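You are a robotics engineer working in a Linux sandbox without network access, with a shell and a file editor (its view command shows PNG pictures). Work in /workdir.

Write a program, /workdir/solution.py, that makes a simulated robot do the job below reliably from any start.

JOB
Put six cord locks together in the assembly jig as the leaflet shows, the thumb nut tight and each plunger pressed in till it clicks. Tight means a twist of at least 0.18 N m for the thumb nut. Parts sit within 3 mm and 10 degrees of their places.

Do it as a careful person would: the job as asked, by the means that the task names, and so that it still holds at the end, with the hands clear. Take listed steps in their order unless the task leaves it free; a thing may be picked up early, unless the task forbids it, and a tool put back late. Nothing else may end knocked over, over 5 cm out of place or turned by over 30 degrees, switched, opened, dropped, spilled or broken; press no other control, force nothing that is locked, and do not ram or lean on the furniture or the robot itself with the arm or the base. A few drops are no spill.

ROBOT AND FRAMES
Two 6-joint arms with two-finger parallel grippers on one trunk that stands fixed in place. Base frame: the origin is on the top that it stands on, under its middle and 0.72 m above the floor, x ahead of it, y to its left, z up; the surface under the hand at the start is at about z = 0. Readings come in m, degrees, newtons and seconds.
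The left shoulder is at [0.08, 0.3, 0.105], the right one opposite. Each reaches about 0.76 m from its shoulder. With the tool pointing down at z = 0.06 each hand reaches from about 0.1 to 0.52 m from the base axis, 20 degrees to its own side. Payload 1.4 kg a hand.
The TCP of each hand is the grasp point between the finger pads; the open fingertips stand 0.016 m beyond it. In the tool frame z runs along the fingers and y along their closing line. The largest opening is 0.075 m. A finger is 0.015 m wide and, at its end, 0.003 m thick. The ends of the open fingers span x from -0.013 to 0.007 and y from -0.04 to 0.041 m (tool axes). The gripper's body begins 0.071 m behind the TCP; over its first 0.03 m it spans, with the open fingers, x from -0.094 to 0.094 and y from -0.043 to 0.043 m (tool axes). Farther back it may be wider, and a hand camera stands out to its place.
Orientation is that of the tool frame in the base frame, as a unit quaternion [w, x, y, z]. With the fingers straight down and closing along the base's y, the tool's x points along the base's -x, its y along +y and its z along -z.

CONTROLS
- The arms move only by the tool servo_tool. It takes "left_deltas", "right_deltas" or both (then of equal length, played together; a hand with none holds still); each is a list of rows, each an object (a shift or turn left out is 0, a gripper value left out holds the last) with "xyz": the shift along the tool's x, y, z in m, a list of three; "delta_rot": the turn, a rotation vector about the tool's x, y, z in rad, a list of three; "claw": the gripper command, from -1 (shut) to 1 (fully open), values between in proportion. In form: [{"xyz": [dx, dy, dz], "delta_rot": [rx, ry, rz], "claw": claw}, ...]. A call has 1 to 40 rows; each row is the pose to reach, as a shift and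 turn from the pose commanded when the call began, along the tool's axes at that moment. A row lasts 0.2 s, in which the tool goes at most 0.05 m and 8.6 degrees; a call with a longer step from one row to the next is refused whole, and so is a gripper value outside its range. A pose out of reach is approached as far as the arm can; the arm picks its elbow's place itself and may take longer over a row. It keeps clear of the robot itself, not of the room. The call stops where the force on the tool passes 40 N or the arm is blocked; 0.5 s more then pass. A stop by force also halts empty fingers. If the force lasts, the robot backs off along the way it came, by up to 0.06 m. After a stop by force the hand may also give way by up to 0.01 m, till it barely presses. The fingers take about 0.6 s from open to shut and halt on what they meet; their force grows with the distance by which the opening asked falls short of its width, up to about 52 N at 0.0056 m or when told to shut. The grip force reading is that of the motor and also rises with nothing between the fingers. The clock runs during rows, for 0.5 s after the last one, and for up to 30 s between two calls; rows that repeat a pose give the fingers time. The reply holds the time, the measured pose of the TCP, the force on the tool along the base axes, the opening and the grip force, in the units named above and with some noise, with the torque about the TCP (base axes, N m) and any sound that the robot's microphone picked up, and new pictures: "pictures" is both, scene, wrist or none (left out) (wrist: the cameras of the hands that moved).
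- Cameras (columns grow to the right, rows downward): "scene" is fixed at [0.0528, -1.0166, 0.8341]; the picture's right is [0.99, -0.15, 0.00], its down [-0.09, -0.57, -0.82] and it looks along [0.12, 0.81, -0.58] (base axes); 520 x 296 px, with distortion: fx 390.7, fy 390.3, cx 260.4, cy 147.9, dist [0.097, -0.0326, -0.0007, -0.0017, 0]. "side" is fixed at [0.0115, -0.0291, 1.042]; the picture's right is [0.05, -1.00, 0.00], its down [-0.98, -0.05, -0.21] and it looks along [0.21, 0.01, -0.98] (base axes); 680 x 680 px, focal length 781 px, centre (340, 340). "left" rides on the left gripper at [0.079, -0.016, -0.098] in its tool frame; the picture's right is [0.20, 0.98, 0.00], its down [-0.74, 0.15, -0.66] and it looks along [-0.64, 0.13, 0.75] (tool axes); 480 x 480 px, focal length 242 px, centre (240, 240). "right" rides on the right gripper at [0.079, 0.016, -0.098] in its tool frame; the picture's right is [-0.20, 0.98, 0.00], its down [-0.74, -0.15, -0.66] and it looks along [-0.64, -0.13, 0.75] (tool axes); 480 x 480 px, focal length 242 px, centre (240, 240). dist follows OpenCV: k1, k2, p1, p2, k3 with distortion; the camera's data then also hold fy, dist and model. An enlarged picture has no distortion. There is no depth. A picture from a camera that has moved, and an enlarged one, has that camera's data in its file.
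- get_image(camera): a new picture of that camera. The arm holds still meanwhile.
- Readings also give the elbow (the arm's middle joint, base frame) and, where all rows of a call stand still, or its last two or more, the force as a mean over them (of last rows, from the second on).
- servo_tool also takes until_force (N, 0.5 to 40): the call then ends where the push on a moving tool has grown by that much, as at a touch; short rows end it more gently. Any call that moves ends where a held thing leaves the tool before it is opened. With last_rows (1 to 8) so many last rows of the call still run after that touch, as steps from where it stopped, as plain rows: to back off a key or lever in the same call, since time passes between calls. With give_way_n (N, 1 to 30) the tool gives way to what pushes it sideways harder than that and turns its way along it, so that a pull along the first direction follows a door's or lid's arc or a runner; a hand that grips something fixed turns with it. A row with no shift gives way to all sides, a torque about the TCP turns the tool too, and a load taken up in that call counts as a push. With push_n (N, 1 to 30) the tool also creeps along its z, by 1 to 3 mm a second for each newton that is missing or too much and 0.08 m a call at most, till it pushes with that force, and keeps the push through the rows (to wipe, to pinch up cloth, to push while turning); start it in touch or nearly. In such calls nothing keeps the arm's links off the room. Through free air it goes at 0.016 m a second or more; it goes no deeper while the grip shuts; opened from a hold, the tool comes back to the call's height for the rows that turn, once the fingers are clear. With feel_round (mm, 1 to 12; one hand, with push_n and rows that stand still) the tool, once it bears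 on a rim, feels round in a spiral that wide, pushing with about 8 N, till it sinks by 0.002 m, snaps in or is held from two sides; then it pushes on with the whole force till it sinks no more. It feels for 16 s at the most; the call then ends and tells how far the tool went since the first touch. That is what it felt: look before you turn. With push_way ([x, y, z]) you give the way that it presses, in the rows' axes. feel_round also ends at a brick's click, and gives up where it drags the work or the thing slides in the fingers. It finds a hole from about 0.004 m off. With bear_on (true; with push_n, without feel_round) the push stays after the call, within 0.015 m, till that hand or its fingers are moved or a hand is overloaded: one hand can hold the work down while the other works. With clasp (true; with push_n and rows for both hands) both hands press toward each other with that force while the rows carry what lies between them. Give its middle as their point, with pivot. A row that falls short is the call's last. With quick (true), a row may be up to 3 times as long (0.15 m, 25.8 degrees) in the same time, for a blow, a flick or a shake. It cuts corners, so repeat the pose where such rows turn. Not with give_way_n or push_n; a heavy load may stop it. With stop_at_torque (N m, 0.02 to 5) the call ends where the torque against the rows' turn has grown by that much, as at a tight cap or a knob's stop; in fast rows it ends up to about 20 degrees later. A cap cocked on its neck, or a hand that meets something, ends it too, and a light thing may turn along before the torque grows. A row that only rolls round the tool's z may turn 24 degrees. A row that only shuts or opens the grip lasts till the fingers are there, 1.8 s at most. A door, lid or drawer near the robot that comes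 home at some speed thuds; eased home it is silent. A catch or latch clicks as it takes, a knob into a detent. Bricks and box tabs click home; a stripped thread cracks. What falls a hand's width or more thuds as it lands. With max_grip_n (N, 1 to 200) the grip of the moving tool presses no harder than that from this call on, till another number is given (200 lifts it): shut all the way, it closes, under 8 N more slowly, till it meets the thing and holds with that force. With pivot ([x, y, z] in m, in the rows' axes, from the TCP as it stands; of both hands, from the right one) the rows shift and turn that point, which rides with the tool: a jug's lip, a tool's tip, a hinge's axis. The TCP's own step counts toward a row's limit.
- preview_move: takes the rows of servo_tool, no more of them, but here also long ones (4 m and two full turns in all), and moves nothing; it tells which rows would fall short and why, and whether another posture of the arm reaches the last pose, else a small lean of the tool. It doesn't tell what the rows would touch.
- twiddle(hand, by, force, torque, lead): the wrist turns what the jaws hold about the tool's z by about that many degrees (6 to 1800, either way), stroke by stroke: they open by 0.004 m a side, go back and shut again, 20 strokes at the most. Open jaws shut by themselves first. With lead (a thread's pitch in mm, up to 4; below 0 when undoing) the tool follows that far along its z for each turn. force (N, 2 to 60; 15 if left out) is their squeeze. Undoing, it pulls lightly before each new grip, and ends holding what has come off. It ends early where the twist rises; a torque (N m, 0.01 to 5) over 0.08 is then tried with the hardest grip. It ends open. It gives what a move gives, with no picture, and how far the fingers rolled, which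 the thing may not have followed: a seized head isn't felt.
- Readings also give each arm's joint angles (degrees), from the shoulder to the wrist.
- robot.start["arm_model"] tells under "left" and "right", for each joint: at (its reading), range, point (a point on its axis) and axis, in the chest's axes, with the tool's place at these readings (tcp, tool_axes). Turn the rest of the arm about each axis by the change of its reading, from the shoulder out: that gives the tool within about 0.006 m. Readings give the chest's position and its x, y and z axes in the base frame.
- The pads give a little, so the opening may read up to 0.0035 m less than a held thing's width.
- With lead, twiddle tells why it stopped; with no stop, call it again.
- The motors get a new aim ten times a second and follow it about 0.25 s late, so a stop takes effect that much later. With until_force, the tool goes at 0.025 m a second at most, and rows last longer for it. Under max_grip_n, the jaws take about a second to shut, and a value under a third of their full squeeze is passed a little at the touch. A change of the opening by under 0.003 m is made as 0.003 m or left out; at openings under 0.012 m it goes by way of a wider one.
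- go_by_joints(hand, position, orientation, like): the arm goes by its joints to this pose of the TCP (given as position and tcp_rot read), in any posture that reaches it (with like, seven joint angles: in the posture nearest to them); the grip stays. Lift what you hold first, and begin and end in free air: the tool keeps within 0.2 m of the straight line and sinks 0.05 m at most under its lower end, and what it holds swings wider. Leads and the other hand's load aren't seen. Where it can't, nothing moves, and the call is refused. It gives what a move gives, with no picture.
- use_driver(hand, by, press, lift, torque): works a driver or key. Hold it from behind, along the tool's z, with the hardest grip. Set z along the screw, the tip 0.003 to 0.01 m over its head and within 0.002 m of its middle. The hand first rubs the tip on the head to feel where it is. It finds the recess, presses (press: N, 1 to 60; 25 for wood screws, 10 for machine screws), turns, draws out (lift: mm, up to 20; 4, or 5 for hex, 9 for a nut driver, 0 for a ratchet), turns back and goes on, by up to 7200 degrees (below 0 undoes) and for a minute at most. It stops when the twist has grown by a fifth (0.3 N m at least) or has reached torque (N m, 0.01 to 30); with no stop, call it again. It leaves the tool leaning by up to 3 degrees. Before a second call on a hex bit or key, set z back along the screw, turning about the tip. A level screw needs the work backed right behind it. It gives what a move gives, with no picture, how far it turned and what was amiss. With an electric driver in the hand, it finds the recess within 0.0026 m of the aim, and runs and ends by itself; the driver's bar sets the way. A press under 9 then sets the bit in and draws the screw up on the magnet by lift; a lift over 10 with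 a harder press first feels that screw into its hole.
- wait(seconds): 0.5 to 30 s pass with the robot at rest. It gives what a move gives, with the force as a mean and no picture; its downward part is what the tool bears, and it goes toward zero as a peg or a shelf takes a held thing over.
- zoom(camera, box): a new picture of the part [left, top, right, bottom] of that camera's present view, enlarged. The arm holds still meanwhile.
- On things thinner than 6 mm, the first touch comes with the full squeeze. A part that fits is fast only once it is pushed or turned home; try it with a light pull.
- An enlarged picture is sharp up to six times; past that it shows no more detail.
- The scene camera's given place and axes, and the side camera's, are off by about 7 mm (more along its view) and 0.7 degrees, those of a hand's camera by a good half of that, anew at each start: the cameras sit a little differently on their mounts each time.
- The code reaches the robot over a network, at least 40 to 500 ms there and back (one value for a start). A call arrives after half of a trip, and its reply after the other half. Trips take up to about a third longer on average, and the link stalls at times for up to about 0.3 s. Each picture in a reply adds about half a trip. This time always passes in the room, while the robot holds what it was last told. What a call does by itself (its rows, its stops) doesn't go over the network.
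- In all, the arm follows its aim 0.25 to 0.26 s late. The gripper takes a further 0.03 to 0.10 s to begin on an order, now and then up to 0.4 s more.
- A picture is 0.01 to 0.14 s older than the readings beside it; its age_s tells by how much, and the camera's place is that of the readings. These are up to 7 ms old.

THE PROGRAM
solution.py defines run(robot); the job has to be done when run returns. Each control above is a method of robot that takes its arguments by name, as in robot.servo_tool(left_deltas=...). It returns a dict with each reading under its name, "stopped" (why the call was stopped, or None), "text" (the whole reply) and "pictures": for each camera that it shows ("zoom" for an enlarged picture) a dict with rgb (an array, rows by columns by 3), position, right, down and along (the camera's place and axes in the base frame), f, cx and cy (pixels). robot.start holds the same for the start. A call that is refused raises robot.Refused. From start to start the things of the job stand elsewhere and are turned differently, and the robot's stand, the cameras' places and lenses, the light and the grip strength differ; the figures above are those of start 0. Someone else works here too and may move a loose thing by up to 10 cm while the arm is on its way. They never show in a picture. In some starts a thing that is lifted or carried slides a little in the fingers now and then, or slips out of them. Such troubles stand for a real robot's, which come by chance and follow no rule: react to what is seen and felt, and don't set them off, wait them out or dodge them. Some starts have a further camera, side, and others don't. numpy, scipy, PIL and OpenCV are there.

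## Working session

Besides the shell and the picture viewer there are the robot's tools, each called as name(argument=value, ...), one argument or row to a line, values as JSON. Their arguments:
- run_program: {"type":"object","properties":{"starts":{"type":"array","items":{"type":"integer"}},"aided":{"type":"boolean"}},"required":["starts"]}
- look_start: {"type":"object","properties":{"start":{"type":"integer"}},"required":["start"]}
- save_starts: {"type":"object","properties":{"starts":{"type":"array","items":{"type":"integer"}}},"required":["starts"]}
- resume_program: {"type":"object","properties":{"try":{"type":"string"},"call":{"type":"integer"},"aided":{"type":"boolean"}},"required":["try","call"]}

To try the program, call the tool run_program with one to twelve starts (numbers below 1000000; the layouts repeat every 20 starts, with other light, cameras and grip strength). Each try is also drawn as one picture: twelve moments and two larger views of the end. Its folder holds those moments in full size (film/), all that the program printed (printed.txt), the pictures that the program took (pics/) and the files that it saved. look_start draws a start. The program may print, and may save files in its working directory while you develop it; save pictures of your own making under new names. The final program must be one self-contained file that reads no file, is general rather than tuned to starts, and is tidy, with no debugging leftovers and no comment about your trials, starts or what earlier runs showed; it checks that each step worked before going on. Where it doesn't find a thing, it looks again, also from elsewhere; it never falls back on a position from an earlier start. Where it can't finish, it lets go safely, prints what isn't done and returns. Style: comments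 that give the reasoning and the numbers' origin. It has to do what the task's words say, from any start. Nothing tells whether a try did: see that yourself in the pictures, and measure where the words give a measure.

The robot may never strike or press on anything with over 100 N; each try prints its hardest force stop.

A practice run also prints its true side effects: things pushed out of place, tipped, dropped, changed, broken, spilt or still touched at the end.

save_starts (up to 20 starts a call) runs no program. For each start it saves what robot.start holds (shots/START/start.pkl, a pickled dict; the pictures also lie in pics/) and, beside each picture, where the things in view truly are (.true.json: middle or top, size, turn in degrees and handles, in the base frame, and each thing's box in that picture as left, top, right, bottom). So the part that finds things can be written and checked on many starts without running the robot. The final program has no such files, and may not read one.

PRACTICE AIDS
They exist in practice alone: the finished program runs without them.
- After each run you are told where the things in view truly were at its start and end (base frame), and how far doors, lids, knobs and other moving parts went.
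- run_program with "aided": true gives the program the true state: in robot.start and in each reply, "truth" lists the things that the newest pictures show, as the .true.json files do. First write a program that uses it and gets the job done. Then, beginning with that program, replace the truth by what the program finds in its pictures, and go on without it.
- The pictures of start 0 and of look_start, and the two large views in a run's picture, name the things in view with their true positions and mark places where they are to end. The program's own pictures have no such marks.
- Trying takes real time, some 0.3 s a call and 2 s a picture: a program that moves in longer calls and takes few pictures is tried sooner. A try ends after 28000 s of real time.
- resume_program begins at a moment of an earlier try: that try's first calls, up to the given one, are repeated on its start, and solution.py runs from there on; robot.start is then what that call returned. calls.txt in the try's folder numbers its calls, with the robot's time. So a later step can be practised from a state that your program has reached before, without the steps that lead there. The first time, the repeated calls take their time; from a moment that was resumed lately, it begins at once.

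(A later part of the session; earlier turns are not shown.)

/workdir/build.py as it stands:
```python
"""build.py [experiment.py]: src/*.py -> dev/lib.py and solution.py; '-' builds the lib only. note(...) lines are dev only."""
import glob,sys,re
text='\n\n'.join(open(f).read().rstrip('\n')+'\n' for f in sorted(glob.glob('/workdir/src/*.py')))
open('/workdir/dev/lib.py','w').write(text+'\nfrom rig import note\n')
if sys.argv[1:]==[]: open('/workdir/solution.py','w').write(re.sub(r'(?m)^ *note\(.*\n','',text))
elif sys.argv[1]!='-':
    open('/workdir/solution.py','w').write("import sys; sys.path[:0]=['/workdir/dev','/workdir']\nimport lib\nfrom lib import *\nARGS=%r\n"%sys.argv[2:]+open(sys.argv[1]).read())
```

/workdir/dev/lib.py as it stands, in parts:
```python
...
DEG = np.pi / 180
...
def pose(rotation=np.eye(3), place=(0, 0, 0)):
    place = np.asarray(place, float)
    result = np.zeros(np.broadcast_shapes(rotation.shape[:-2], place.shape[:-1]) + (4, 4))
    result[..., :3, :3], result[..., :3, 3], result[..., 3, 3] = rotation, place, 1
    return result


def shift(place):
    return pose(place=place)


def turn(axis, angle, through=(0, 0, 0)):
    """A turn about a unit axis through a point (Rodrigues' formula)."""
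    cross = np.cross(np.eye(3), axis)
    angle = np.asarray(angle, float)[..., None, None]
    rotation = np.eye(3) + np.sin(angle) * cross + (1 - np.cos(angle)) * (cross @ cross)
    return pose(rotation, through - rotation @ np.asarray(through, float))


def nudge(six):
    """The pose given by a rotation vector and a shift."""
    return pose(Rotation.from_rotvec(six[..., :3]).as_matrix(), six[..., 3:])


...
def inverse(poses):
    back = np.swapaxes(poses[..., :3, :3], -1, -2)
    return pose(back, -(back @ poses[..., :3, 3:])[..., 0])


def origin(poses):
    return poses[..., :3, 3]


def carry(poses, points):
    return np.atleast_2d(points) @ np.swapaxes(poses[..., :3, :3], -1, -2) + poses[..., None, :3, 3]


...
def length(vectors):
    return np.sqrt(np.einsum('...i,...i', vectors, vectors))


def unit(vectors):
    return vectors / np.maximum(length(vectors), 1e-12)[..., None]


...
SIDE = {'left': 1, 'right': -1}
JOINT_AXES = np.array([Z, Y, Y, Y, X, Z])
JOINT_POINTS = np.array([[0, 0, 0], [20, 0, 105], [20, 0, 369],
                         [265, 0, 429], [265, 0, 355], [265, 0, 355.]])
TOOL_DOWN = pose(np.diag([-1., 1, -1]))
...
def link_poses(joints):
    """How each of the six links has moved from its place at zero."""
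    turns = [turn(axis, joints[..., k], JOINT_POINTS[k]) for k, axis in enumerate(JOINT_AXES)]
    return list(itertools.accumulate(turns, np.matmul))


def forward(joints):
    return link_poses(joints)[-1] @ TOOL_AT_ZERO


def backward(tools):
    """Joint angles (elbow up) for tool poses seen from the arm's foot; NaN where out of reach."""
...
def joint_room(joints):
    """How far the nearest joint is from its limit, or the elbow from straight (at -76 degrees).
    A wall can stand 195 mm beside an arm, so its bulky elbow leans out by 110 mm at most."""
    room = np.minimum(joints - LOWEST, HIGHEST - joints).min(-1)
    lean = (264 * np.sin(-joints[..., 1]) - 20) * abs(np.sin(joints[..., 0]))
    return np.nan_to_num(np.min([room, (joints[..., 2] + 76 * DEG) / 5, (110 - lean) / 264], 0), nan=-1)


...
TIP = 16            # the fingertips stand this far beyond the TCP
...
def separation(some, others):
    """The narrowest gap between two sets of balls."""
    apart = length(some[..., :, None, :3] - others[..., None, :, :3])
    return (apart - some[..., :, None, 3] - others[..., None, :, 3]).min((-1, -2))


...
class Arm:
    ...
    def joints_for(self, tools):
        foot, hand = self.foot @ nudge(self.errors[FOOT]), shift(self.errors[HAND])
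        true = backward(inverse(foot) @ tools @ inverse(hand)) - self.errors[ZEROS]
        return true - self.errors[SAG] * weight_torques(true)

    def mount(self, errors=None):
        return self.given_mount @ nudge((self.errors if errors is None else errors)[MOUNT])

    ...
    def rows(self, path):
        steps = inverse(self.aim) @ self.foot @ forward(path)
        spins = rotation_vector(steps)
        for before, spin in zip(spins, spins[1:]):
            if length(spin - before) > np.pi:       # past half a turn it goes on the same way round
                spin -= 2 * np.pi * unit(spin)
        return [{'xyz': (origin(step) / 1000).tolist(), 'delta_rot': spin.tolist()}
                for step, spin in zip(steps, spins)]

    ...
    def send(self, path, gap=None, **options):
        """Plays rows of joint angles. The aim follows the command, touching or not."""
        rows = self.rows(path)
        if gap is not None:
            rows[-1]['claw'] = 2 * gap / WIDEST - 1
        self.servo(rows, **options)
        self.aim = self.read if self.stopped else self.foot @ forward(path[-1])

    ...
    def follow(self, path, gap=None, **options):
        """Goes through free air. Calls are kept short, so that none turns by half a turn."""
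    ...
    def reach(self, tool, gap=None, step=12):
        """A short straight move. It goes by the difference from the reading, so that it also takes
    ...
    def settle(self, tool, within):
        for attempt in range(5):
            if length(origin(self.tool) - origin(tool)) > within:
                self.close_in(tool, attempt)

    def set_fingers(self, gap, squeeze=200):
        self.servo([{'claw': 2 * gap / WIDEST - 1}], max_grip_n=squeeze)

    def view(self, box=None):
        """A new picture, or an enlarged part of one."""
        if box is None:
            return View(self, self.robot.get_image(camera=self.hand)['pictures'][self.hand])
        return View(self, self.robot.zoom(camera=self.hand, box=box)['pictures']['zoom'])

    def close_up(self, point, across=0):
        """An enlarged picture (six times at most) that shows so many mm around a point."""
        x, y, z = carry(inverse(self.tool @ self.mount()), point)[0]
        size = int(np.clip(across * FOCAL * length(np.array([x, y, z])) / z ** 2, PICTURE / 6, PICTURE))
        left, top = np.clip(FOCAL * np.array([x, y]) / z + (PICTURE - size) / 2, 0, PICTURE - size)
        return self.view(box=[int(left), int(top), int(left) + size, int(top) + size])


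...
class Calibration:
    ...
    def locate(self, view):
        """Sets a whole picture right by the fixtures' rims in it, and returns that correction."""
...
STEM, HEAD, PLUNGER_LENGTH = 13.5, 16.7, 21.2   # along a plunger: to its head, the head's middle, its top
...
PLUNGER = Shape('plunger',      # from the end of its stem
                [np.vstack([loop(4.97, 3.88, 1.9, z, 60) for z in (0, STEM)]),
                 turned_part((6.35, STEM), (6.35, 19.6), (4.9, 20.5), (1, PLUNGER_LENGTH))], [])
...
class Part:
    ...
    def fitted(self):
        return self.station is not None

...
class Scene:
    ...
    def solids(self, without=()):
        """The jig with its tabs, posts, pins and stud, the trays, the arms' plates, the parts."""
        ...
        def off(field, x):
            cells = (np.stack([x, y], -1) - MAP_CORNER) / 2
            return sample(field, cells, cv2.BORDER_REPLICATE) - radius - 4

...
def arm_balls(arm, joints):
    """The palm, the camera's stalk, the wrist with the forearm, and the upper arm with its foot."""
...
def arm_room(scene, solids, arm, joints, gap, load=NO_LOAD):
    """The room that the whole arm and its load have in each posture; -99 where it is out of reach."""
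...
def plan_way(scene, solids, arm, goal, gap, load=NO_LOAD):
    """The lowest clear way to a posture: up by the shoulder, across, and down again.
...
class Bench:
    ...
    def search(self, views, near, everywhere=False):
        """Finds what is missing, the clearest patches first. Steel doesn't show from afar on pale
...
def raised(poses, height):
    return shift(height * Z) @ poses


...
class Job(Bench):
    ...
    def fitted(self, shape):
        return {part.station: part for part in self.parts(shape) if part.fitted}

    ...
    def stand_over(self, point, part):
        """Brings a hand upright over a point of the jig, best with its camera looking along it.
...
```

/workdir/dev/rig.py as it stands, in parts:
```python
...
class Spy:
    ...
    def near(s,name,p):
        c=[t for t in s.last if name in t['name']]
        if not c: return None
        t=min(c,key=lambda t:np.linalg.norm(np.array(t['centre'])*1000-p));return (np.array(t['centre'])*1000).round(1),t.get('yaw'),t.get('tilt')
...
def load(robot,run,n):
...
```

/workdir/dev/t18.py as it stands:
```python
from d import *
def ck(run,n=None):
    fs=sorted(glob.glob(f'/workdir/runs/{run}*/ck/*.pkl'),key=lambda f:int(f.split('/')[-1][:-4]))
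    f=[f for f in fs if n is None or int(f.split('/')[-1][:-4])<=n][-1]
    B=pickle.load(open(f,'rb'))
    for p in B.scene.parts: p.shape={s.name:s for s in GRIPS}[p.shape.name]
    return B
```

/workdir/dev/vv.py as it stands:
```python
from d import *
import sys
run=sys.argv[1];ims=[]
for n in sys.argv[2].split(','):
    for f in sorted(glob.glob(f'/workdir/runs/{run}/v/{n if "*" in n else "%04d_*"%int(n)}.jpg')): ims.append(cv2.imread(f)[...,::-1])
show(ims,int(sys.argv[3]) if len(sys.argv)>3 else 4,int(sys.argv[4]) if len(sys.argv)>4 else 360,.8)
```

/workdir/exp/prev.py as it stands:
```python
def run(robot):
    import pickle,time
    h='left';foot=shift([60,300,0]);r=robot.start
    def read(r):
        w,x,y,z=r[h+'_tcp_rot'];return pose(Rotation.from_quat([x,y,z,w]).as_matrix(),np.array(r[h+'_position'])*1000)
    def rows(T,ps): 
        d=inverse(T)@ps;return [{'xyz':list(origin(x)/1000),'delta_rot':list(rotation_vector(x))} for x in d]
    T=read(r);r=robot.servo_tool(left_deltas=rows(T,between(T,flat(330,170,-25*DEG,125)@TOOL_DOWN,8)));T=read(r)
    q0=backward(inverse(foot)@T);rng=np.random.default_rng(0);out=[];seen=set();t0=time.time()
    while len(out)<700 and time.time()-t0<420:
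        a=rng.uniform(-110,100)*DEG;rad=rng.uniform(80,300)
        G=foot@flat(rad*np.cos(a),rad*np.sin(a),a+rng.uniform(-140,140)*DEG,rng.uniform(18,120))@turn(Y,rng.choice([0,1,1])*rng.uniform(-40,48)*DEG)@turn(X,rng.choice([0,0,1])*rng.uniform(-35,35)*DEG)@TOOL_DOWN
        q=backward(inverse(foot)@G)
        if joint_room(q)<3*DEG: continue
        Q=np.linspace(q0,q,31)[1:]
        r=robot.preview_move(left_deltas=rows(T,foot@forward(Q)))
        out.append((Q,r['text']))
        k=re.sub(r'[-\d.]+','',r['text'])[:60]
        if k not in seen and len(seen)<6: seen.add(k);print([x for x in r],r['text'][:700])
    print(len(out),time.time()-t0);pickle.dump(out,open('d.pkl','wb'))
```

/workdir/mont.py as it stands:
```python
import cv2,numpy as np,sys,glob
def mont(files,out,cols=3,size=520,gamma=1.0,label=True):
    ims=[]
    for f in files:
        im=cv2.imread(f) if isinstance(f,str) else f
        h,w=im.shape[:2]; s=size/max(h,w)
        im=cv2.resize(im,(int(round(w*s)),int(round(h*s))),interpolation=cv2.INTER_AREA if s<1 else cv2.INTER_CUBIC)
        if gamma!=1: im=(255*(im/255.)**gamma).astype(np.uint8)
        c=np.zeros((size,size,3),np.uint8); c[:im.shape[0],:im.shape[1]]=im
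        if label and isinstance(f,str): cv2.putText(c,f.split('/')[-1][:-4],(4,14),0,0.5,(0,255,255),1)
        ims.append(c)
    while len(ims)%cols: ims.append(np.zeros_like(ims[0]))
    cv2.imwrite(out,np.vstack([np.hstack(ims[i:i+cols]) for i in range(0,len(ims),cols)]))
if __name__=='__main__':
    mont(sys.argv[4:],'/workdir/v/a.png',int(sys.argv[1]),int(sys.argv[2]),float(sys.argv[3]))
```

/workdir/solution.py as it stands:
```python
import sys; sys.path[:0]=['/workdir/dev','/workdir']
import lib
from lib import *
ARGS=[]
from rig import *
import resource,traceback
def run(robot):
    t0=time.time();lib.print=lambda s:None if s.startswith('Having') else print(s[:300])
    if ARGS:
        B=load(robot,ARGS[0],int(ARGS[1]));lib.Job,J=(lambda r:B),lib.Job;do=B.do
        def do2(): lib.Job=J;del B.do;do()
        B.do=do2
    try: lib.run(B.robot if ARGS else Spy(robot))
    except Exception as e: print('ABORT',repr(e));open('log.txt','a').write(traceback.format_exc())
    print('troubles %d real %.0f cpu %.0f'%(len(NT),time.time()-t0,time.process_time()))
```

```bash
cd /workdir; tail -3 /tmp/mem.log; grep TROUBLE runs/036*/log.txt | sed 's/runs.036_start//;s/.log.txt//'; tail -22 runs/036_start212/log.txt | grep -v "\^\|~~"; ./lg 036_start212 1120 1264 "lag\|track\|line" | tail -50
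```

```text
bash: line 92: setsid: command not found
212:347 TROUBLE the thumb nut doesn't go in
212:607 TROUBLE the fingers don't have the spring
213:426 TROUBLE the thumb nut doesn't go in
213:904 TROUBLE something is in the way of the right hand
213:1210 TROUBLE something is in the way of the right hand
213:1242 TROUBLE something is in the way of the right hand
213:1274 TROUBLE something is in the way of the right hand
214:962 TROUBLE something is in the way of the left hand
214:995 TROUBLE something is in the way of the left hand
215:160 TROUBLE the ball isn't where it was
215:887 TROUBLE the right arm can't get there
216:572 TROUBLE no hand can get at the spring
216:573 TROUBLE no hand can get at the spring
216:675 TROUBLE something is in the way of the right hand
216:700 TROUBLE no hand can get at the spring
216:701 TROUBLE no hand can get at the spring
216:702 TROUBLE no hand can get at the spring
216:703 TROUBLE no hand can get at the spring
216:704 TROUBLE no hand can get at the spring
216:705 TROUBLE no hand can get at the spring
216:706 TROUBLE no hand can get at the spring
217:170 TROUBLE the ball isn't where it was
218:449 TROUBLE the thumb nut doesn't go in
219:1024 TROUBLE the right arm can't get there
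  File "solution.py", line 13, in run
    try: lib.run(B.robot if ARGS else Spy(robot))
  File "/workdir/dev/lib.py", line 2308, in run
    job.do()
  File "/workdir/dev/lib.py", line 2031, in do
    self.step()
  File "/workdir/dev/lib.py", line 2047, in step
    self.fasten(self.fitted(shape)[station])
  File "/workdir/dev/lib.py", line 2228, in fasten
    self.still_sits(part)
  File "/workdir/dev/lib.py", line 2085, in still_sits
    self.find_again(part)
  File "/workdir/dev/lib.py", line 1776, in find_again
    self.scene.parts.remove(part)
ValueError: list.remove(x): x not in list
1122 hold 11.60 0.95 [-0.13 0.56 0.01] [-3.51 -2.9 4.93]
1134 inspect [120.37 -129.87 6.59] 0.00 ('plunger', ([127.82, -128.59, 6.05]), (84.0), np.float64(0.8))
1134 move plunger [127.82 -128.59 6.05] 21.09 right False [-0.99 -0. 0.1 ]
1135 move plunger [127.82 -128.59 6.05] 31.41 right False [-0.99 -0. 0.1 ]
1136 move plunger [127.82 -128.59 6.05] 31.49 right False [-0.99 -0. 0.1 ]
1146 down [0.22 0.32 -0.41]
1152 hold 11.60 0.95 [0.27 -1.02 0.01] [-2.04 -0.38 0.86]
1158 inspect [120.42 -129.5 5.82] 0.00 ('plunger', ([119.47, -130.07, 6.05]), (84.0), np.float64(0.68))
1158 move plunger [119.47 -130.07 6.05] 22.19 right False [-0.99 0. 0.1 ]
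1170 down [0.48 -0.03 0.43]
1177 hold 11.60 0.87 [0.04 -1. -0.09] [-4.29 -6.9 -3.57]
1188 inspect [119.4 120.01 11.58] 0.00 ('plunger', ([120.07, 116.34, 10.6 ]), (0.0), np.float64(0.89))
1188 move plunger [120.07 116.34 10.6 ] 4.23 right True [-0. 0. 1.]
1204 down [0.6 0.89 -0.08]
1210 hold 11.60 0.90 [-1.1 -1.47 -0.11] [-0.25 0.86 -3.55]
1215 at [-0.57 0.15 0.82] 7.50
1218 hold 11.60 0.91 [-0. -0.03 -0. ] [-0.28 -0.02 0.13]
1223 at [-0.11 -1.34 1. ] 12.70
1226 hold 11.60 0.90 [-0.3 -0.07 -0.02] [-0.1 0.3 -0.39]
1237 at [0.79 0.52 -1.45] 1.20
1237 at [0.79 0.52 -1.45] 1.20
1242 head 21.25 0.54
1247 press 3 [-0.66 0.13 -0.05] [2.6, 2.8, 10.2] False
1248 press 5 [-0.36 -0.16 0.48] [0.3, 1.0, 12.9] False
1249 press 7 [-0.65 -1.75 1.13] [-0.7, 0.8, 15.4] False
1250 press 9 [-0.54 -3.03 1.76] [0.6, 1.4, 19.9] False
1251 press 11 [-0.13 -3.82 2.5 ] [1.7, 1.0, 22.7] False
1252 press 13 [0.39 -4.92 3.65] [1.1, 0.8, 23.4] False
1253 press 15 [0.7 -5.03 5.58] [1.1, 0.8, 24.6] False
1254 press 17 [1.09 -5.66 6.9 ] [1.5, 3.5, 28.0] False
1255 press 19 [0.46 -13.87 5.17] [0.0, -2.3, 2.4] True
1259 head 19.00 0.04
1264 inspect [222.63 -98.01 34. ] 30.00 ('plunger', ([224.16, -96.23, 36.05]), (83.0), np.float64(0.35))
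```

```bash
cd /workdir && ./lg 036_start216 560 580 "lag\|track\|line"; ./lg 036_start216 660 706 "line" | head -40; grep -n "FIXTURES =" -A2 src/*.py; cat src/c_*.py | sed -n 1,40p; ls runs/036_start212/v | awk -F_ '$1>1200' | grep jpg | tr '\n' ' '; grep -E "^12(15|23|3[0-9]|55) " runs/036_start212/replies.txt | sed 's/left_.*left_elbow//' | cut -c1-60,200-420 | head -20
```

```text
565 at [0.74 0.05 -1.02] 1.30
570 socket 0.44
572 inspect [284.91 -127.42 5. ] 0.00 ('spring', ([282.85, -127.26, 5. ]), (0.0), 0.7)
572 TROUBLE no hand can get at the spring
573 inspect [284.91 -127.27 5. ] 0.00 ('spring', ([282.87, -127.11, 5. ]), (0.0), 0.7)
573 TROUBLE no hand can get at the spring
573 move spring [212.7 -156.01 5. ] 5.07 right True [0. 0. 1.]
580 down [0.3 -0.34 0.41]
664 socket -0.05
668 socket -0.00
672 socket -0.07
675 inspect [498.12 -199.23 27.82] 0.00 ('spring', ([496.62, -196.49, 5. ]), (0.0), 0.7)
675 TROUBLE something is in the way of the right hand
675 move spring [496.62 -196.49 5. ] 9.31 right True [0. 0. 1.]
677 track 0.89 0.70 [0.92 -2.66 -0.21]
678 lag [-0.24 0.25 -0.85]
679 track 0.88 0.70 [0.3 0.1 -0. ]
680 lag [0.17 0.03 -0.57]
681 lag [0.47 0.01 -0.89]
682 track 0.86 0.70 [-0.38 0.24 0.03]
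682 down [0.05 -0.23 0.31]
684 lag [1.2 -0.85 2.01]
686 hold 6.30 0.70 [-0.68 -0.13 0. ] [-0. 0. -0.]
688 lag [-0.04 0.51 0.26]
689 lag [0.01 0.54 -0.19]
691 at [-0.72 0.47 -1.54] -0.30
693 lag [-0.07 0.27 0.65]
697 socket 0.46
700 inspect [284.91 -127.12 5. ] 0.00 ('spring', ([283.07, -127.38, 5. ]), (0.0), 0.7)
700 TROUBLE no hand can get at the spring
701 inspect [284.91 -127.39 5. ] 0.00 ('spring', ([282.78, -127.58, 5. ]), (0.0), 0.7)
701 TROUBLE no hand can get at the spring
702 inspect [284.91 -127.59 5. ] 0.00 ('spring', ([282.84, -127.46, 5. ]), (0.0), 0.7)
702 TROUBLE no hand can get at the spring
703 inspect [284.91 -127.47 5. ] 0.00 ('spring', ([282.84, -127.34, 5. ]), (0.0), 0.7)
703 TROUBLE no hand can get at the spring
704 inspect [284.91 -127.35 5. ] 0.00 ('spring', ([282.78, -127.54, 5. ]), (0.0), 0.7)
704 TROUBLE no hand can get at the spring
705 inspect [284.91 -127.55 5. ] 0.00 ('spring', ([282.84, -127.42, 5. ]), (0.0), 0.7)
705 TROUBLE no hand can get at the spring
706 inspect [284.91 -127.43 5. ] 0.00 ('spring', ([282.84, -127.3 , 5. ]), (0.0), 0.7)
706 TROUBLE no hand can get at the spring
src/f_calib.py:6:FIXTURES = {'jig': (52, 280, 16), 'ball tray': (44, 224, 9), 'plunger tray': (76, 216, 8)}
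src/f_calib.py-7-# The middle of what a hand's camera sees of the last 1.2 mm of each open finger.
src/f_calib.py-8-TIP_MARKS = {side: np.array([5.4, side * (WIDEST / 2 + 1.4), 15.3]) for side in (1, -1)}
# ---------------------------------------------------------------------------------------------
# The robot's shape, as balls (x, y, z, radius) that were laid over enlarged pictures of it
# ---------------------------------------------------------------------------------------------

TIP = 16            # the fingertips stand this far beyond the TCP
TIP_HALF = 6.5      # half the width of a finger's end
WIDEST = 75


def beads(first, last, radius):
    """A row of overlapping balls."""
    count = int(length(np.subtract(last, first)) / max(1.3 * radius, 2.5)) + 2
    return np.c_[np.linspace(first, last, count), np.full(count, radius)]


def moved(poses, balls):
    centres = carry(poses, balls[:, :3])
    return np.concatenate([centres, np.broadcast_to(balls[:, 3:], centres.shape[:-1] + (1,))], -1)


def separation(some, others):
    """The narrowest gap between two sets of balls."""
    apart = length(some[..., :, None, :3] - others[..., None, :, :3])
    return (apart - some[..., :, None, 3] - others[..., None, :, 3]).min((-1, -2))


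def finger_shape():
    """A wedge: straight on the camera's side, slanting at 43 degrees to a heel on the other."""
    rows = []
    for back in (1.4, 3.5, 6, 9, 12, 16, 20, 25, 31, 38, 47, 56, 66):
        radius = np.interp(back, [0, 23, 66], [1.4, 3.3, 13])
        heel = -TIP_HALF - back * np.tan(43 * DEG) + 1.37 * radius
        rows.append(beads([TIP_HALF - radius, radius, TIP - back], [heel, radius, TIP - back],
                          radius))
    return np.vstack(rows + [beads([-95, 6, -54], [-95, 18, -54], 6)])


FINGER = finger_shape()
UPPER_ARM = np.vstack([beads([0, 0, 0], [0, 0, 45], 48), beads([20, 0, 105], [20, 0, 369], 42)])
FOREARM = beads([45, 0, 415], [265, 0, 429], 40)
1201_track.jpg 1204_track.jpg 1210_hold.jpg 1218_hold.jpg 1226_hold.jpg 1242_head.jpg 1259_head.jpg 1264_inspect.jpg 1215 servo_tool {'right_deltas': (10, {'xyz': [-0.00016772072556]})} || clock: 1604.6 | : [-0.0101, 0.29, 0.3529] | right_position: [0.2261, -0.1002, 0.0549] | right_tcp_rot: [0.004, -0.69, 0.724, 0.004] | right_contact_force: [-0.1, 1.5, 8.1] | right_wrist_torque: [0.09, 0.05, -0
1223 servo_tool {'right_deltas': (10, {'xyz': [0.0001560452665]})} || clock: 1614.1 | : [-0.0101, 0.29, 0.3529] | right_position: [0.2263, -0.1013, 0.055] | right_tcp_rot: [0.003, -0.692, 0.722, -0.002] | right_contact_force: [1.8, 2.9, 13.9] | right_wrist_torque: [0.05, 0.07, 0.0
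1230 get_image {'camera': 'right'} || taken
1231 servo_tool {'right_deltas': (1, {'xyz': [-6.98218548424} || clock: 1621.8 | : [-0.0101, 0.29, 0.3529] | right_position: [0.2258, -0.1012, 0.0625] | right_tcp_rot: [0.007, -0.69, 0.724, 0.003] | right_contact_force: [2.3, 2.0, -0.2] | right_wrist_torque: [-0.04, 0.0, 0.02] | r
1232 get_image {'camera': 'right'} || taken
1233 servo_tool {'right_deltas': (1, {'xyz': [-0.00039342843535]})} || clock: 1622.9 | : [-0.0101, 0.29, 0.3529] | right_position: [0.2258, -0.1012, 0.0625] | right_tcp_rot: [0.007, -0.69, 0.724, 0.003] | right_contact_force: [1.3, 0.8, 1.2] | right_wrist_torque: [-0.03, 0.03, 0.0
1234 get_image {'camera': 'right'} || taken
1235 servo_tool {'right_deltas': (1, {'xyz': [-0.000396957905174]})} || clock: 1623.9 | : [-0.0101, 0.29, 0.3529] | right_position: [0.2263, -0.1009, 0.0625] | right_tcp_rot: [0.007, -0.69, 0.724, 0.002] | right_contact_force: [-1.4, -2.5, -0.5] | right_wrist_torque: [0.0, 0.0, -0
1236 get_image {'camera': 'right'} || taken
1237 servo_tool {'right_deltas': (10, {'xyz': [-0.000298520385]})} || clock: 1626.8 | : [-0.0101, 0.29, 0.3529] | right_position: [0.227, -0.1, 0.0525] | right_tcp_rot: [0.008, -0.689, 0.725, 0.003] | right_contact_force: [-0.9, 0.4, 0.7] | right_wrist_torque: [-0.01, 0.04, 0.04] 
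1238 servo_tool {'right_deltas': (1, {'claw': np.float64(-0.rot: [0.008, -0.689, 0.725, 0.003] | right_contact_force: [-0.4, -0.5, 0.9] | right_mean force: [0.01, 0.04, 1.19] | right_wrist_torque: [-0.02, 0.0, -0.03] | right_finger_gap: 0.0244 | right_gripper_force: 0.1 | right_jo
1239 servo_tool {'right_deltas': (2, {'xyz': [-0.000566234689]})} || clock: 1628.8 | : [-0.0101, 0.29, 0.3529] | right_position: [0.2282, -0.0994, 0.0734] | right_tcp_rot: [0.008, -0.689, 0.725, 0.003] | right_contact_force: [-0.3, -0.2, -1.4] | right_wrist_torque: [0.0, -0.04, -0
1255 servo_tool {'right_deltas': (1, {'xyz': [-0.0008470373307]})} || clock: 1644.0 | : [-0.0101, 0.29, 0.3529] | right_position: [0.2421, -0.0998, 0.0562] | right_tcp_rot: [-0.01, 0.724, -0.689, 0.045] | right_contact_force: [0.0, -2.3, 2.4] | right_wrist_torque: [-0.01, -0.03, -
```

```bash
cd /workdir/dev && python3 vv.py 036_start212 '1210,1226,1242,1259,1264' 5 260; cp ../v/a.png ../v/b.png; python3 vv.py 036_start216 '0572*,067*,0700*' 5 260; python3 -c "
import cv2,numpy as np
a,b=cv2.imread('../v/b.png'),cv2.imread('../v/a.png');b=np.pad(b,((0,0),(0,a.shape[1]-b.shape[1]),(0,0)));cv2.imwrite('../v/a.png',np.vstack([a,b]))"
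```

```text
(no output)
```

View /workdir/v/a.png

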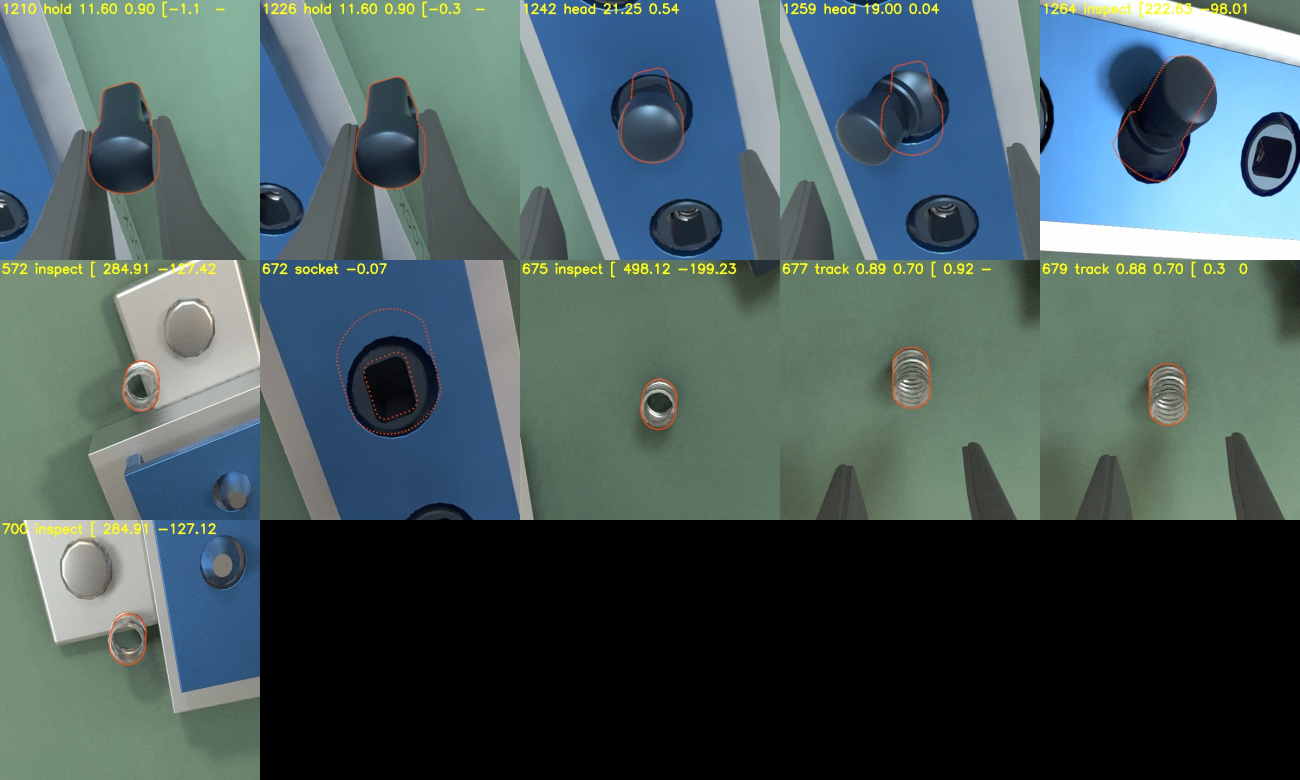

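```bash
cd /workdir/dev && grep -n "def replies" -A14 d.py; grep -n "def read" -A8 d.py; cat > t28.py <<'EOF'
from t18 import *
import re
rows=[]
for f in sorted(glob.glob('/workdir/runs/03[456]*/log.txt')):
    R={int(l.split()[0]):l for l in open(f.replace('log','replies'))}
    def rd(n,h):
        g=lambda k:np.array(eval(re.search(h+'_'+k+r': (\[.*?\])',R[n])[1]))
        w,x,y,z=g('tcp_rot');return pose(Rotation.from_quat([x,y,z,w]).as_matrix(),g('position')*1000),g('contact_force'),g('wrist_torque')
    for l in open(f):
        t=l.split()
        if len(t)>2 and t[1]=='press':
            n=int(t[0]);h='left' if 'left_deltas' in R[n] else 'right';foot=shift([60,300*SIDE[h],0])
            if t[2]=='3':
                m=n-1
                while h+'_position' not in R[m]: m-=1
                A=A0=rd(m,h)[0]
            d=eval(re.search(r"\(1, (\{.*?\})\)",R[n])[1]);A=A@nudge(np.r_[d['delta_rot'],np.array(d['xyz'])*1000])
            P,F,M=rd(n,h)
            rows.append((f[14:26],n,h,int(t[2]),backward(inverse(foot)@A),backward(inverse(foot)@P),backward(inverse(foot)@A0),F,M,t[-1]=='True'))
pickle.dump(rows,open('press.pkl','wb'))
tau=[];dq=[]
for r in rows:
    q=r[5];L=link_poses(q);p=origin(forward(q))
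    tau.append([ (L[k][:3,:3]@JOINT_AXES[k])@(np.cross(p-carry(L[k],JOINT_POINTS[k])[0],r[7])/1000+r[8]) for k in range(6)]);dq.append((r[5]-r[4])/DEG)
tau,dq=np.array(tau),np.array(dq)
for k in range(6):
    c=np.polyfit(tau[:,k],dq[:,k],1);print(k,'deg/Nm',c.round(3),'res',np.std(dq[:,k]-np.polyval(c,tau[:,k])).round(2),'tau sd',tau[:,k].std().round(2),'mean',tau[:,k].mean().round(2))
out=[]
for i,r in enumerate(rows):
    if i+1==len(rows) or rows[i+1][3]==3:
        r=rows[i-1];T0,T=forward(r[6]),forward(r[5]);rad=unit(origin(T0)*[1,1,0]);tan=np.cross(Z,rad)
        d=carry(T-T0,TIP*Z)[0]
        out.append([length(origin(T0)[:2]),np.arctan2(T0[:3,0]@tan,T0[:3,0]@rad)/DEG,r[3],d@rad,d@tan,d[2],r[7]@rad,r[7]@tan,r[7][2]])
out=np.array(out);out=out[np.argsort(out[:,1])];np.set_printoptions(precision=1,suppress=True)
print(len(out),'r camyaw depth drad dtan dz Frad Ftan Fz')
for c in np.array_split(out,12): print(c.mean(0),c.std(0)[3:5])
EOF
python3 t28.py
```

```text
20:def replies(run):
21-    import re,ast
22-    out={}
23-    for l in open(glob.glob(f'/workdir/runs/{run}*/replies.txt')[0]):
24-        n=int(l.split()[0]);d={'call':l.split(' || ')[0],'extra':[]}
25-        for f in l.split(' || ',1)[1].strip().split(' | '):
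26-            k,_,v=f.partition(': ')
27-            try: d[k]=np.array(ast.literal_eval(v))
28-            except Exception: d['extra'].append(f)
29-        out[n]=d
30-    return out
31-def read(d,h):
32-    w,x,y,z=d[h+'_tcp_rot'];return pose(Rotation.from_quat([x,y,z,w]).as_matrix(),d[h+'_position']*1000)
33-SURVEYS=sorted(glob.glob('/workdir/runs/*/s.pkl'))
34-def cal(f):
31:def read(d,h):
32-    w,x,y,z=d[h+'_tcp_rot'];return pose(Rotation.from_quat([x,y,z,w]).as_matrix(),d[h+'_position']*1000)
33-SURVEYS=sorted(glob.glob('/workdir/runs/*/s.pkl'))
34-def cal(f):
35-    B,views,tips=pickle.load(open(f,'rb'));B.calibration=Calibration(B.arms,views,tips);return B,B.calibration,tips
36-def overlay(C,v):
37-    im=v.rgb.copy()
38-    for (n,size),P,c in zip(FIXTURES.items(),C.fixtures.values(),[(255,0,0),(0,0,255),(255,0,255)]):
39-        W=carry(P,top_rim(*size)[0]);W=W[v.scale(W)<20]
0 deg/Nm [-0.08 -0.  ] res 0.13 tau sd 0.2 mean 0.01
1 deg/Nm [0.17 0.01] res 0.21 tau sd 1.59 mean -3.1
2 deg/Nm [ 0.05 -0.14] res 0.29 tau sd 1.23 mean -2.33
3 deg/Nm [0.57 0.83] res 0.53 tau sd 0.55 mean 0.3
4 deg/Nm [ 2.4  -0.02] res 0.37 tau sd 0.29 mean 0.04
5 deg/Nm [ 0.73 -0.02] res 0.24 tau sd 0.07 mean -0.0
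100 r camyaw depth drad dtan dz Frad Ftan Fz
[ 347.4 -149.9   11.2   -0.    -0.6   -7.9   -1.3   -0.    14.4] [0.8 1. ]
[ 355.2 -144.1   12.1   -0.3   -0.4   -7.5   -0.8   -0.1   15.5] [0.8 1. ]
[ 307.7 -140.6   10.6    0.    -1.2   -7.6   -0.1    0.2   16.5] [1.3 1.7]
[ 298.5 -134.4    8.8   -0.1   -0.4   -7.     0.1    0.1   13.4] [1.  0.7]
[234.5  61.2   7.    0.6   0.2  -7.    0.1   0.1  13.8] [0.6 1.2]
[258.  125.3   8.2  -0.3   0.9  -7.1  -0.5   0.2  13.6] [0.9 0.8]
[272.6 130.5   7.2  -0.2   0.7  -6.9   0.3  -0.3  11.7] [0.8 0.4]
[286.7 133.9   9.    0.1   1.2  -7.1   0.9  -0.2  13.9] [0.7 0.5]
[291.8 136.5   8.8  -0.3   0.4  -7.1  -0.1   0.1  13.1] [0.9 0.4]
[307.9 138.5   9.5  -0.2   0.5  -7.2   0.2  -0.1  14.7] [0.9 0.8]
[327.4 143.8  10.   -0.5  -0.1  -7.6  -0.5   0.5  13.9] [0.9 0.8]
[353.7 148.8   9.5  -0.7  -0.1  -7.4  -0.1  -0.   12.6] [1.  0.8]
```

```bash
cd /workdir/dev && cat > t29.py <<'EOF'
from t18 import *
rows=pickle.load(open('press.pkl','rb'))
for r in rows:
    if r[0]=='036_start212' and r[1]>1000 or r[0]=='034_start204' and 1159<r[1]<1190:
        print(r[1],r[3],'dq',((r[5]-r[4])/DEG).round(1),'moved',((r[5]-r[6])/DEG).round(1),r[7],r[8])
        if r[3]==3:
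            T=forward(r[6]);q=backward(T@shift([0,0,10]));print('  lower10',(q-r[6])/DEG,' comp',(backward(T@shift([-4,0,0]))-r[6])/DEG)
            q[3:]=r[6][3:];print('  tip aim if wrist is kept, radial',carry(forward(q)-T,TIP*Z)[0]@unit(origin(T)*[1,1,0]))
EOF
python3 t29.py
```

```text
1160 3 dq [ 0.1 -0.5  0.6 -0.3 -0.2 -0.1] moved [ 0.1 -0.3  1.7 -1.9 -0.1 -0.5] [1.8 2.7 4.2] [0.07 0.01 0.01]
  lower10 [-0.02  0.17  2.   -2.17 -0.    0.02]  comp [ 0.29  0.86 -1.37  0.51  0.   -0.3 ]
  tip aim if wrist is kept, radial -9.671808194626278
1161 5 dq [-0.  -0.5  0.3  0.3 -0.3  0. ] moved [ 0.1 -0.1  1.5 -1.6 -0.2 -0.4] [1.5 1.8 6.5] [ 0.06  0.03 -0.01]
1162 7 dq [-0.  -0.8  0.3  0.5 -0.5  0. ] moved [ 0.2 -0.1  1.7 -1.7 -0.4 -0.5] [-1.2 -2.2  7.8] [0.05 0.05 0.  ]
1163 9 dq [ 0.1 -1.   0.4  0.7 -0.8 -0. ] moved [ 0.4 -0.1  1.8 -1.8 -0.7 -0.6] [ 1.5  2.9 12.2] [0.07 0.07 0.01]
1164 11 dq [ 0.  -1.2  0.4  1.  -0.8  0.1] moved [ 0.3 -0.1  1.9 -1.9 -0.7 -0.6] [-0.6 -1.5 12.1] [0.04 0.11 0.05]
1165 13 dq [ 0.1 -1.3  0.2  1.3 -1.3  0. ] moved [ 0.5  0.1  1.8 -1.9 -1.2 -0.7] [-0.3 -1.6 16.4] [ 0.01  0.11 -0.01]
1166 15 dq [ 0.1 -1.4  0.   1.5 -1.8  0. ] moved [ 0.5  0.2  1.7 -2.  -1.7 -0.8] [-0.3 -1.3 16.8] [ 0.06  0.09 -0.01]
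1167 17 dq [ 0.1 -1.5 -0.   1.5 -2.3  0.2] moved [ 0.6  0.3  1.7 -2.2 -2.2 -0.7] [ 0.1 -1.3 19. ] [0.05 0.12 0.02]
1168 19 dq [ 0.  -1.7 -0.1  1.8 -2.4  0.2] moved [ 0.6  0.4  1.7 -2.3 -2.3 -0.7] [-0.1 -1.7 22.4] [0.14 0.05 0.03]
1169 21 dq [-0.  -1.7 -0.2  2.2 -2.7  0.3] moved [ 0.6  0.6  1.7 -2.2 -2.6 -0.7] [-0.7 -0.9 24.4] [ 0.16  0.1  -0.05]
1180 3 dq [ 0.  -0.4  0.2 -0.1 -0.1  0.2] moved [ 0.1 -0.1  1.1 -1.4 -0.1  0. ] [3.5 6.1 2.8] [ 0.01  0.05 -0.04]
  lower10 [-0.02  0.19  1.98 -2.17  0.    0.02]  comp [ 0.29  0.86 -1.37  0.51 -0.   -0.29]
  tip aim if wrist is kept, radial -9.624830783401457
1181 5 dq [ 0.1 -0.4 -0.1  0.4 -0.1  0.2] moved [ 0.3  0.1  1.  -1.2 -0.  -0. ] [-1.6 -1.9  2.2] [0.05 0.02 0.  ]
1182 7 dq [ 0.1 -0.7  0.2  0.6 -0.4  0.2] moved [ 0.3  0.   1.3 -1.4 -0.4 -0.1] [1.9 3.6 9.1] [0.08 0.03 0.  ]
1183 9 dq [ 0.1 -0.7 -0.2  1.1 -0.5  0.2] moved [ 0.3  0.2  1.1 -1.2 -0.4 -0.1] [-1.2 -1.4  7.6] [0.06 0.04 0.01]
1184 11 dq [ 0.1 -1.1  0.   1.2 -0.6  0.2] moved [ 0.4  0.1  1.4 -1.4 -0.6 -0.2] [-2.1 -4.2 10.3] [0.06 0.08 0.04]
1185 13 dq [-0.  -0.9 -0.5  1.9 -0.8  0.2] moved [ 0.3  0.5  1.  -1.1 -0.7 -0.2] [ 0.  -2.6 14.6] [0.09 0.06 0.01]
1186 15 dq [-0.1 -1.2 -0.4  2.1 -0.8  0.3] moved [ 0.3  0.5  1.1 -1.2 -0.7 -0.2] [-1.1 -2.1 16.7] [0.11 0.07 0.03]
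1187 17 dq [-0.  -1.2 -0.5  2.4 -1.   0.3] moved [ 0.5  0.6  1.1 -1.2 -0.9 -0.2] [-2.3 -1.6 18.2] [0.09 0.13 0.05]
1058 3 dq [-0.  -0.1  0.   0.3  0.1 -0.1] moved [-0.1  0.4  1.  -1.3  0.2  0.1] [ 1.1 -0.8  6.3] [-0.08  0.06  0.  ]
  lower10 [-0.01  0.41  1.75 -2.15 -0.    0.01]  comp [-0.25  0.8  -1.12  0.32 -0.    0.25]
  tip aim if wrist is kept, radial -9.604851892597901
1059 5 dq [ 0.  -0.4  0.   0.7  0.2 -0.2] moved [-0.1  0.4  1.1 -1.3  0.3  0.1] [ 0.  -1.2  9.7] [0.01 0.05 0.02]
1060 7 dq [-0.  -0.5 -0.2  1.1  0.4 -0.3] moved [-0.2  0.6  1.  -1.2  0.5  0. ] [-0.5  1.  11.5] [-0.09  0.01 -0.02]
1061 9 dq [ 0.1 -0.6 -0.2  1.3  0.4 -0.3] moved [-0.1  0.7  1.1 -1.4  0.5  0.1] [-1.3  1.8 12. ] [-0.06 -0.01  0.  ]
1247 3 dq [ 0.  -0.7 -0.   0.3 -0.   0.3] moved [ 0.1  0.2  0.7 -1.  -0.  -0.1] [ 2.6  2.8 10.2] [0.04 0.1  0.02]
  lower10 [-0.01  0.57  1.71 -2.28 -0.    0.01]  comp [ 0.45  0.69 -0.78  0.09  0.   -0.45]
  tip aim if wrist is kept, radial -10.131026394917901
1248 5 dq [ 0.  -0.7 -0.2  0.7 -0.4  0.3] moved [ 0.2  0.4  0.7 -1.  -0.3 -0.2] [ 0.3  1.  12.9] [0.03 0.08 0.04]
1249 7 dq [-0.  -0.7 -0.5  1.  -0.8  0.3] moved [ 0.2  0.6  0.6 -1.2 -0.8 -0.2] [-0.7  0.8 15.4] [ 0.01  0.07 -0.01]
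1250 9 dq [-0.1 -1.  -0.5  1.1 -1.3  0.3] moved [ 0.3  0.7  0.7 -1.5 -1.3 -0.3] [ 0.6  1.4 19.9] [ 0.03  0.14 -0.01]
1251 11 dq [-0.1 -1.1 -0.6  1.4 -1.8  0.5] moved [ 0.4  0.8  0.8 -1.6 -1.8 -0.2] [ 1.7  1.  22.7] [0.1  0.09 0.03]
1252 13 dq [-0.  -1.2 -0.6  1.6 -2.3  0.6] moved [ 0.5  1.   0.9 -1.9 -2.3 -0.2] [ 1.1  0.8 23.4] [0.07 0.1  0.04]
1253 15 dq [-0.1 -1.1 -0.6  1.8 -2.5  0.7] moved [ 0.5  1.3  1.1 -2.1 -2.5 -0.2] [ 1.1  0.8 24.6] [0.12 0.03 0.01]
1254 17 dq [-0.3 -1.  -0.9  2.3 -2.6  0.7] moved [ 0.4  1.8  0.9 -2.  -2.6 -0.3] [ 1.5  3.5 28. ] [0.12 0.05 0.02]
1255 19 dq [-0.2 -1.4 -1.2  1.7 -5.   1.4] moved [ 0.6  1.7  0.8 -3.  -5.   0.3] [ 0.  -2.3  2.4] [-0.01 -0.03 -0.02]
```

```bash
cd /workdir && ls runs/036_start212/ck | sort -n | tail -3; cat > exp/p1.py <<'EOF'
from rig import *
def run(robot):
    B=load(robot,'036_start212',1242)
    P=[p for p in B.fitted(PLUNGER).values() if not p.fast][0]
    arm,tool0=B.stand_over(origin(P.place)+PLUNGER_LENGTH*Z,P)
    arm.set_fingers(0,20)
    tool0=inverse(B.calibration.locate(arm.view()))@tool0
    def trial(name,dx=0,dy=0,pitch=0,gain=0,depths=range(3,14,2)):
        tool=tool0@shift([dx,dy,0])@turn(Y,pitch*DEG,TIP*Z)
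        arm.reach(raised(tool,8));arm.settle(raised(tool,4),.6);arm.heard_click=False
        want=arm.joints_for(raised(tool,-3));bias=np.zeros(2);out=[]
        for d in depths:
            aim=arm.joints_for(raised(tool,-d));aim[3:]=want[3:];aim[3:5]+=bias
            arm.send(aim[None]);off=carry(inverse(tool)@arm.tool,TIP*Z)[0]-TIP*Z
            bias-=gain*(arm.joints-arm.joints_for(raised(tool,-off[2])))[3:5]
            out.append('%.1f %.1f %.1f|%.0f%s'%(*off,arm.force,'*'*arm.heard_click));arm.heard_click=False
            if length(off[:2])>4.5: break
        print(name,'  '.join(out))
        with suppress(Trouble): arm.reach(raised(tool,14))
        arm.lag[:]=0
    for dx in (0,-2,-4,-6,2): trial('dx%d'%dx,dx)
    for p in (-6,6): trial('p%d'%p,pitch=p)
    for dy in (-1.5,1.5): trial('dy%.1f'%dy,-3,dy)
    trial('gain',-3,gain=1)
EOF
python3 build.py exp/p1.py
```

```text
1158.pkl
1188.pkl
1242.pkl
```

resume_program(
  try="036_start212",
  call=1242,
  aided=true,
)

```text
start 212: the program ran to its end; ended at 1724 s after 107 calls; force stops 0; side effects: none; picture: runs/037_start212/film.png
truly, at the start (base frame, m): keeper bar middle [0.39, 0.098, 0.006], turned -90.0 degrees; cord lock ball middle [0.465, 0.237, 0.01], turned 68.0 degrees; cord lock ball middle [0.311, 0.264, 0.01], turned -1.0 degrees; small spring middle [0.14, -0.01, 0.005], turned -97.0 degrees; cord lock ball middle [0.071, 0.117, 0.01], turned 143.0 degrees; small spring middle [0.256, 0.066, 0.005], turned -168.0 degrees; cord lock ball middle [0.208, 0.163, 0.01], turned -3.0 degrees; cord lock ball middle [0.042, -0.121, 0.01], turned 46.0 degrees; small spring middle [0.153, -0.054, 0.005], turned 127.0 degrees; cord lock ball middle [0.263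, 0.119, 0.01], turned 94.0 degrees; small spring middle [0.402, -0.095, 0.005], turned -71.0 degrees; thumb nut middle [0.431, -0.266, 0.008], turned -55.0 degrees; loose plunger middle [0.193, -0.26, 0.006], turned -87.0 degrees; loose plunger middle [0.26, -0.004, 0.006], turned 113.0 degrees; loose plunger middle [0.44, 0.042, 0.006], turned -5.0 degrees; loose plunger middle [0.253, -0.052, 0.006], turned -93.0 degrees
truly, at the end (base frame, m): keeper bar middle [0.22, -0.027, 0.024], turned -90.0 degrees; cord lock ball middle [0.22, -0.1, 0.02], turned -89.0 degrees; cord lock ball middle [0.22, -0.069, 0.019], turned -90.0 degrees; small spring middle [0.221, 0.014, 0.016], turned 4.0 degrees; cord lock ball middle [0.22, 0.014, 0.019], turned 90.0 degrees; small spring middle [0.22, 0.076, 0.016], turned 111.0 degrees; cord lock ball middle [0.22, 0.046, 0.019], turned -89.0 degrees; small spring middle [0.22, -0.134, 0.016], turned -24.0 degrees; cord lock ball middle [0.22, -0.132, 0.019], turned 90.0 degrees; small spring middle [0.22, -0.068, 0.016], turned 78.0 degrees; cord lock ball middle [0.22, 0.078, 0.019], turned 90.0 degrees; small spring middle [0.22, -0.101, 0.016], turned 111.0 degrees; thumb nut middle [0.22, -0.027, 0.038], turned -66.0 degrees; loose plunger middle [0.22, 0.078, 0.032], turned -90.0 degrees; loose plunger middle [0.22, 0.046, 0.032], turned -89.0 degrees; loose plunger middle [0.44, 0.042, 0.006], turned -5.0 degrees
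dx0 -0.2 0.7 -0.4|9  1.4 0.3 0.2|12  2.3 -0.4 0.7|14  4.1 -0.5 2.9|15*  4.7 -1.9 3.5|20
dx-2 1.2 -0.3 0.8|6  2.0 -0.6 1.5|12  2.9 -0.5 1.8|16  3.2 -0.9 2.2|19  4.3 -1.0 2.6|21  5.2 -1.0 4.0|25
dx-4 0.7 0.5 0.9|9  1.9 1.2 1.2|10  2.6 1.3 1.5|16  2.9 1.5 2.0|19  3.7 1.2 2.6|23  5.1 2.0 3.7|26
dx-6 0.4 0.5 1.2|8  1.4 0.2 1.4|11  2.0 0.3 1.7|13  2.1 0.8 1.9|19  3.4 1.1 3.1|23  4.2 1.8 3.7|25
dx2 0.1 0.3 1.0|8  2.8 0.5 1.1|10  3.2 0.7 1.5|14  3.4 1.0 2.2|21  5.2 1.7 3.3|22
p-6 0.1 -0.0 0.8|8  2.1 0.3 1.2|15  2.5 0.2 1.4|15  3.5 0.3 1.8|22  4.8 0.9 3.0|24
p6 0.8 0.4 0.3|6  1.7 1.1 0.8|12  2.6 1.1 1.3|15  4.3 1.5 1.7|17
dy-1.5 0.5 0.3 0.6|12  0.9 0.4 1.0|14  1.3 0.3 1.3|20  1.8 0.3 1.7|22  3.2 1.3 2.5|22  4.1 1.5 4.0|25
dy1.5 0.3 0.3 0.4|9  0.8 0.3 0.8|12  1.2 0.1 0.9|17  2.0 0.7 1.6|21  3.5 1.5 2.6|23  4.3 1.6 3.0|26
gain 0.2 0.0 0.4|10  0.5 0.1 0.6|13  1.2 0.3 0.8|18  2.3 0.9 1.8|21  3.6 1.6 2.3|22  3.8 2.2 3.3|26
```

```bash
cd /workdir && grep -n "^JOINT_\|^TOOL_AT" -A1 src/b_*.py | cut -c1-160; cat > exp/p2.py <<'EOF'
from rig import *
import cv2
def run(robot):
    B=load(robot,'036_start212',1242)
    P=[p for p in B.fitted(PLUNGER).values() if not p.fast][0]
    arm,tool0=B.stand_over(origin(P.place)+PLUNGER_LENGTH*Z,P)
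    arm.set_fingers(0,20)
    tool0=inverse(B.calibration.locate(arm.view()))@tool0
    L=B.arms[0];top=origin(P.place)+18*Z;best=[]
    for yaw,lean,pitch,x,y,z in itertools.product(range(0,360,20),(0,20,40),(0,-25,-50),(90,130,170),(60,100,140),(50,70,90)):
        T=shift(top*[1,1,0]+[x,y,z])@turn(unit(np.cross(top-origin(L.foot),Z)),lean*DEG)@turn(Z,yaw*DEG)@turn(Y,pitch*DEG)@TOOL_DOWN
        c=T@L.mount();u=carry(inverse(c),top)[0]
        if abs(u[0])<.8*u[2] and -.9*u[2]<u[1]<-.3*u[2] and joint_room(L.joints_for(T))>3*DEG: best.append((unit(origin(c)-top)[2]+abs(unit(origin(c)-top)[1]),T))
    R=np.vstack(arm_balls(arm,arm.joints)[:3])
    for c,T in sorted(best,key=lambda b:b[0]):
        j=L.joints_for(T)
        if arm_room(B.scene,B.scene.solids(),L,j[None],75)[0]>=10 and separation(np.vstack(arm_balls(L,j)[:3]),R)>45: break
    print(c,origin(T@L.mount())-top)
    L.follow(plan_way(B.scene,B.scene.solids(),L,j,75));ims=[]
    def shot(t):
        v=L.close_up(top,60);im=v.rgb.copy();cv2.putText(im,t,(3,30),0,1,(255,255,0),2);ims.append(cv2.resize(im,(240,240)))
        return B.robot.near('plunger',P.middle)
    def trial(name,dx=0,dy=0,pitch=0,gain=0,depths=range(3,14,2),keep=1):
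        tool=tool0@shift([dx,dy,0])@turn(Y,pitch*DEG,TIP*Z)
        arm.reach(raised(tool,8));arm.settle(raised(tool,4),.6);arm.heard_click=False
        want=arm.joints_for(raised(tool,-3));bias=np.zeros(2);print(name,shot(name))
        for d in depths:
            aim=arm.joints_for(raised(tool,-d));aim[3:]+=keep*(want-aim)[3:];aim[3:5]+=bias
            arm.send(aim[None]);off=carry(inverse(tool)@arm.tool,TIP*Z)[0]-TIP*Z
            bias-=gain*(arm.joints-arm.joints_for(raised(tool,-off[2])))[3:5]
            print('%.1f %.1f %.1f|%.0f%s'%(*off,arm.force,'*'*arm.heard_click),shot(str(d)));arm.heard_click=False
            if length(off[:2])>4.5: break
        with suppress(Trouble): arm.reach(raised(tool,14))
        arm.lag[:]=0
    trial('cart',keep=0,depths=range(3,14,2));trial('keep',depths=range(3,12,2));print(shot('end'))
    ims+=[0*ims[0]]*(-len(ims)%7);cv2.imwrite('/workdir/v/a.png',np.vstack([np.hstack(ims[i:i+7]) for i in range(0,len(ims),7)])[...,::-1])
EOF
python3 build.py exp/p2.py
```

```text
82:JOINT_AXES = np.array([Z, Y, Y, Y, X, Z])
83:JOINT_POINTS = np.array([[0, 0, 0], [20, 0, 105], [20, 0, 369],
84-                         [265, 0, 429], [265, 0, 355], [265, 0, 355.]])
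--
86:TOOL_AT_ZERO = shift([221, 0, 188.75]) @ TOOL_DOWN
87-LOWEST = np.array([-148, -44, -88, -178, -88, -118]) * DEG
```

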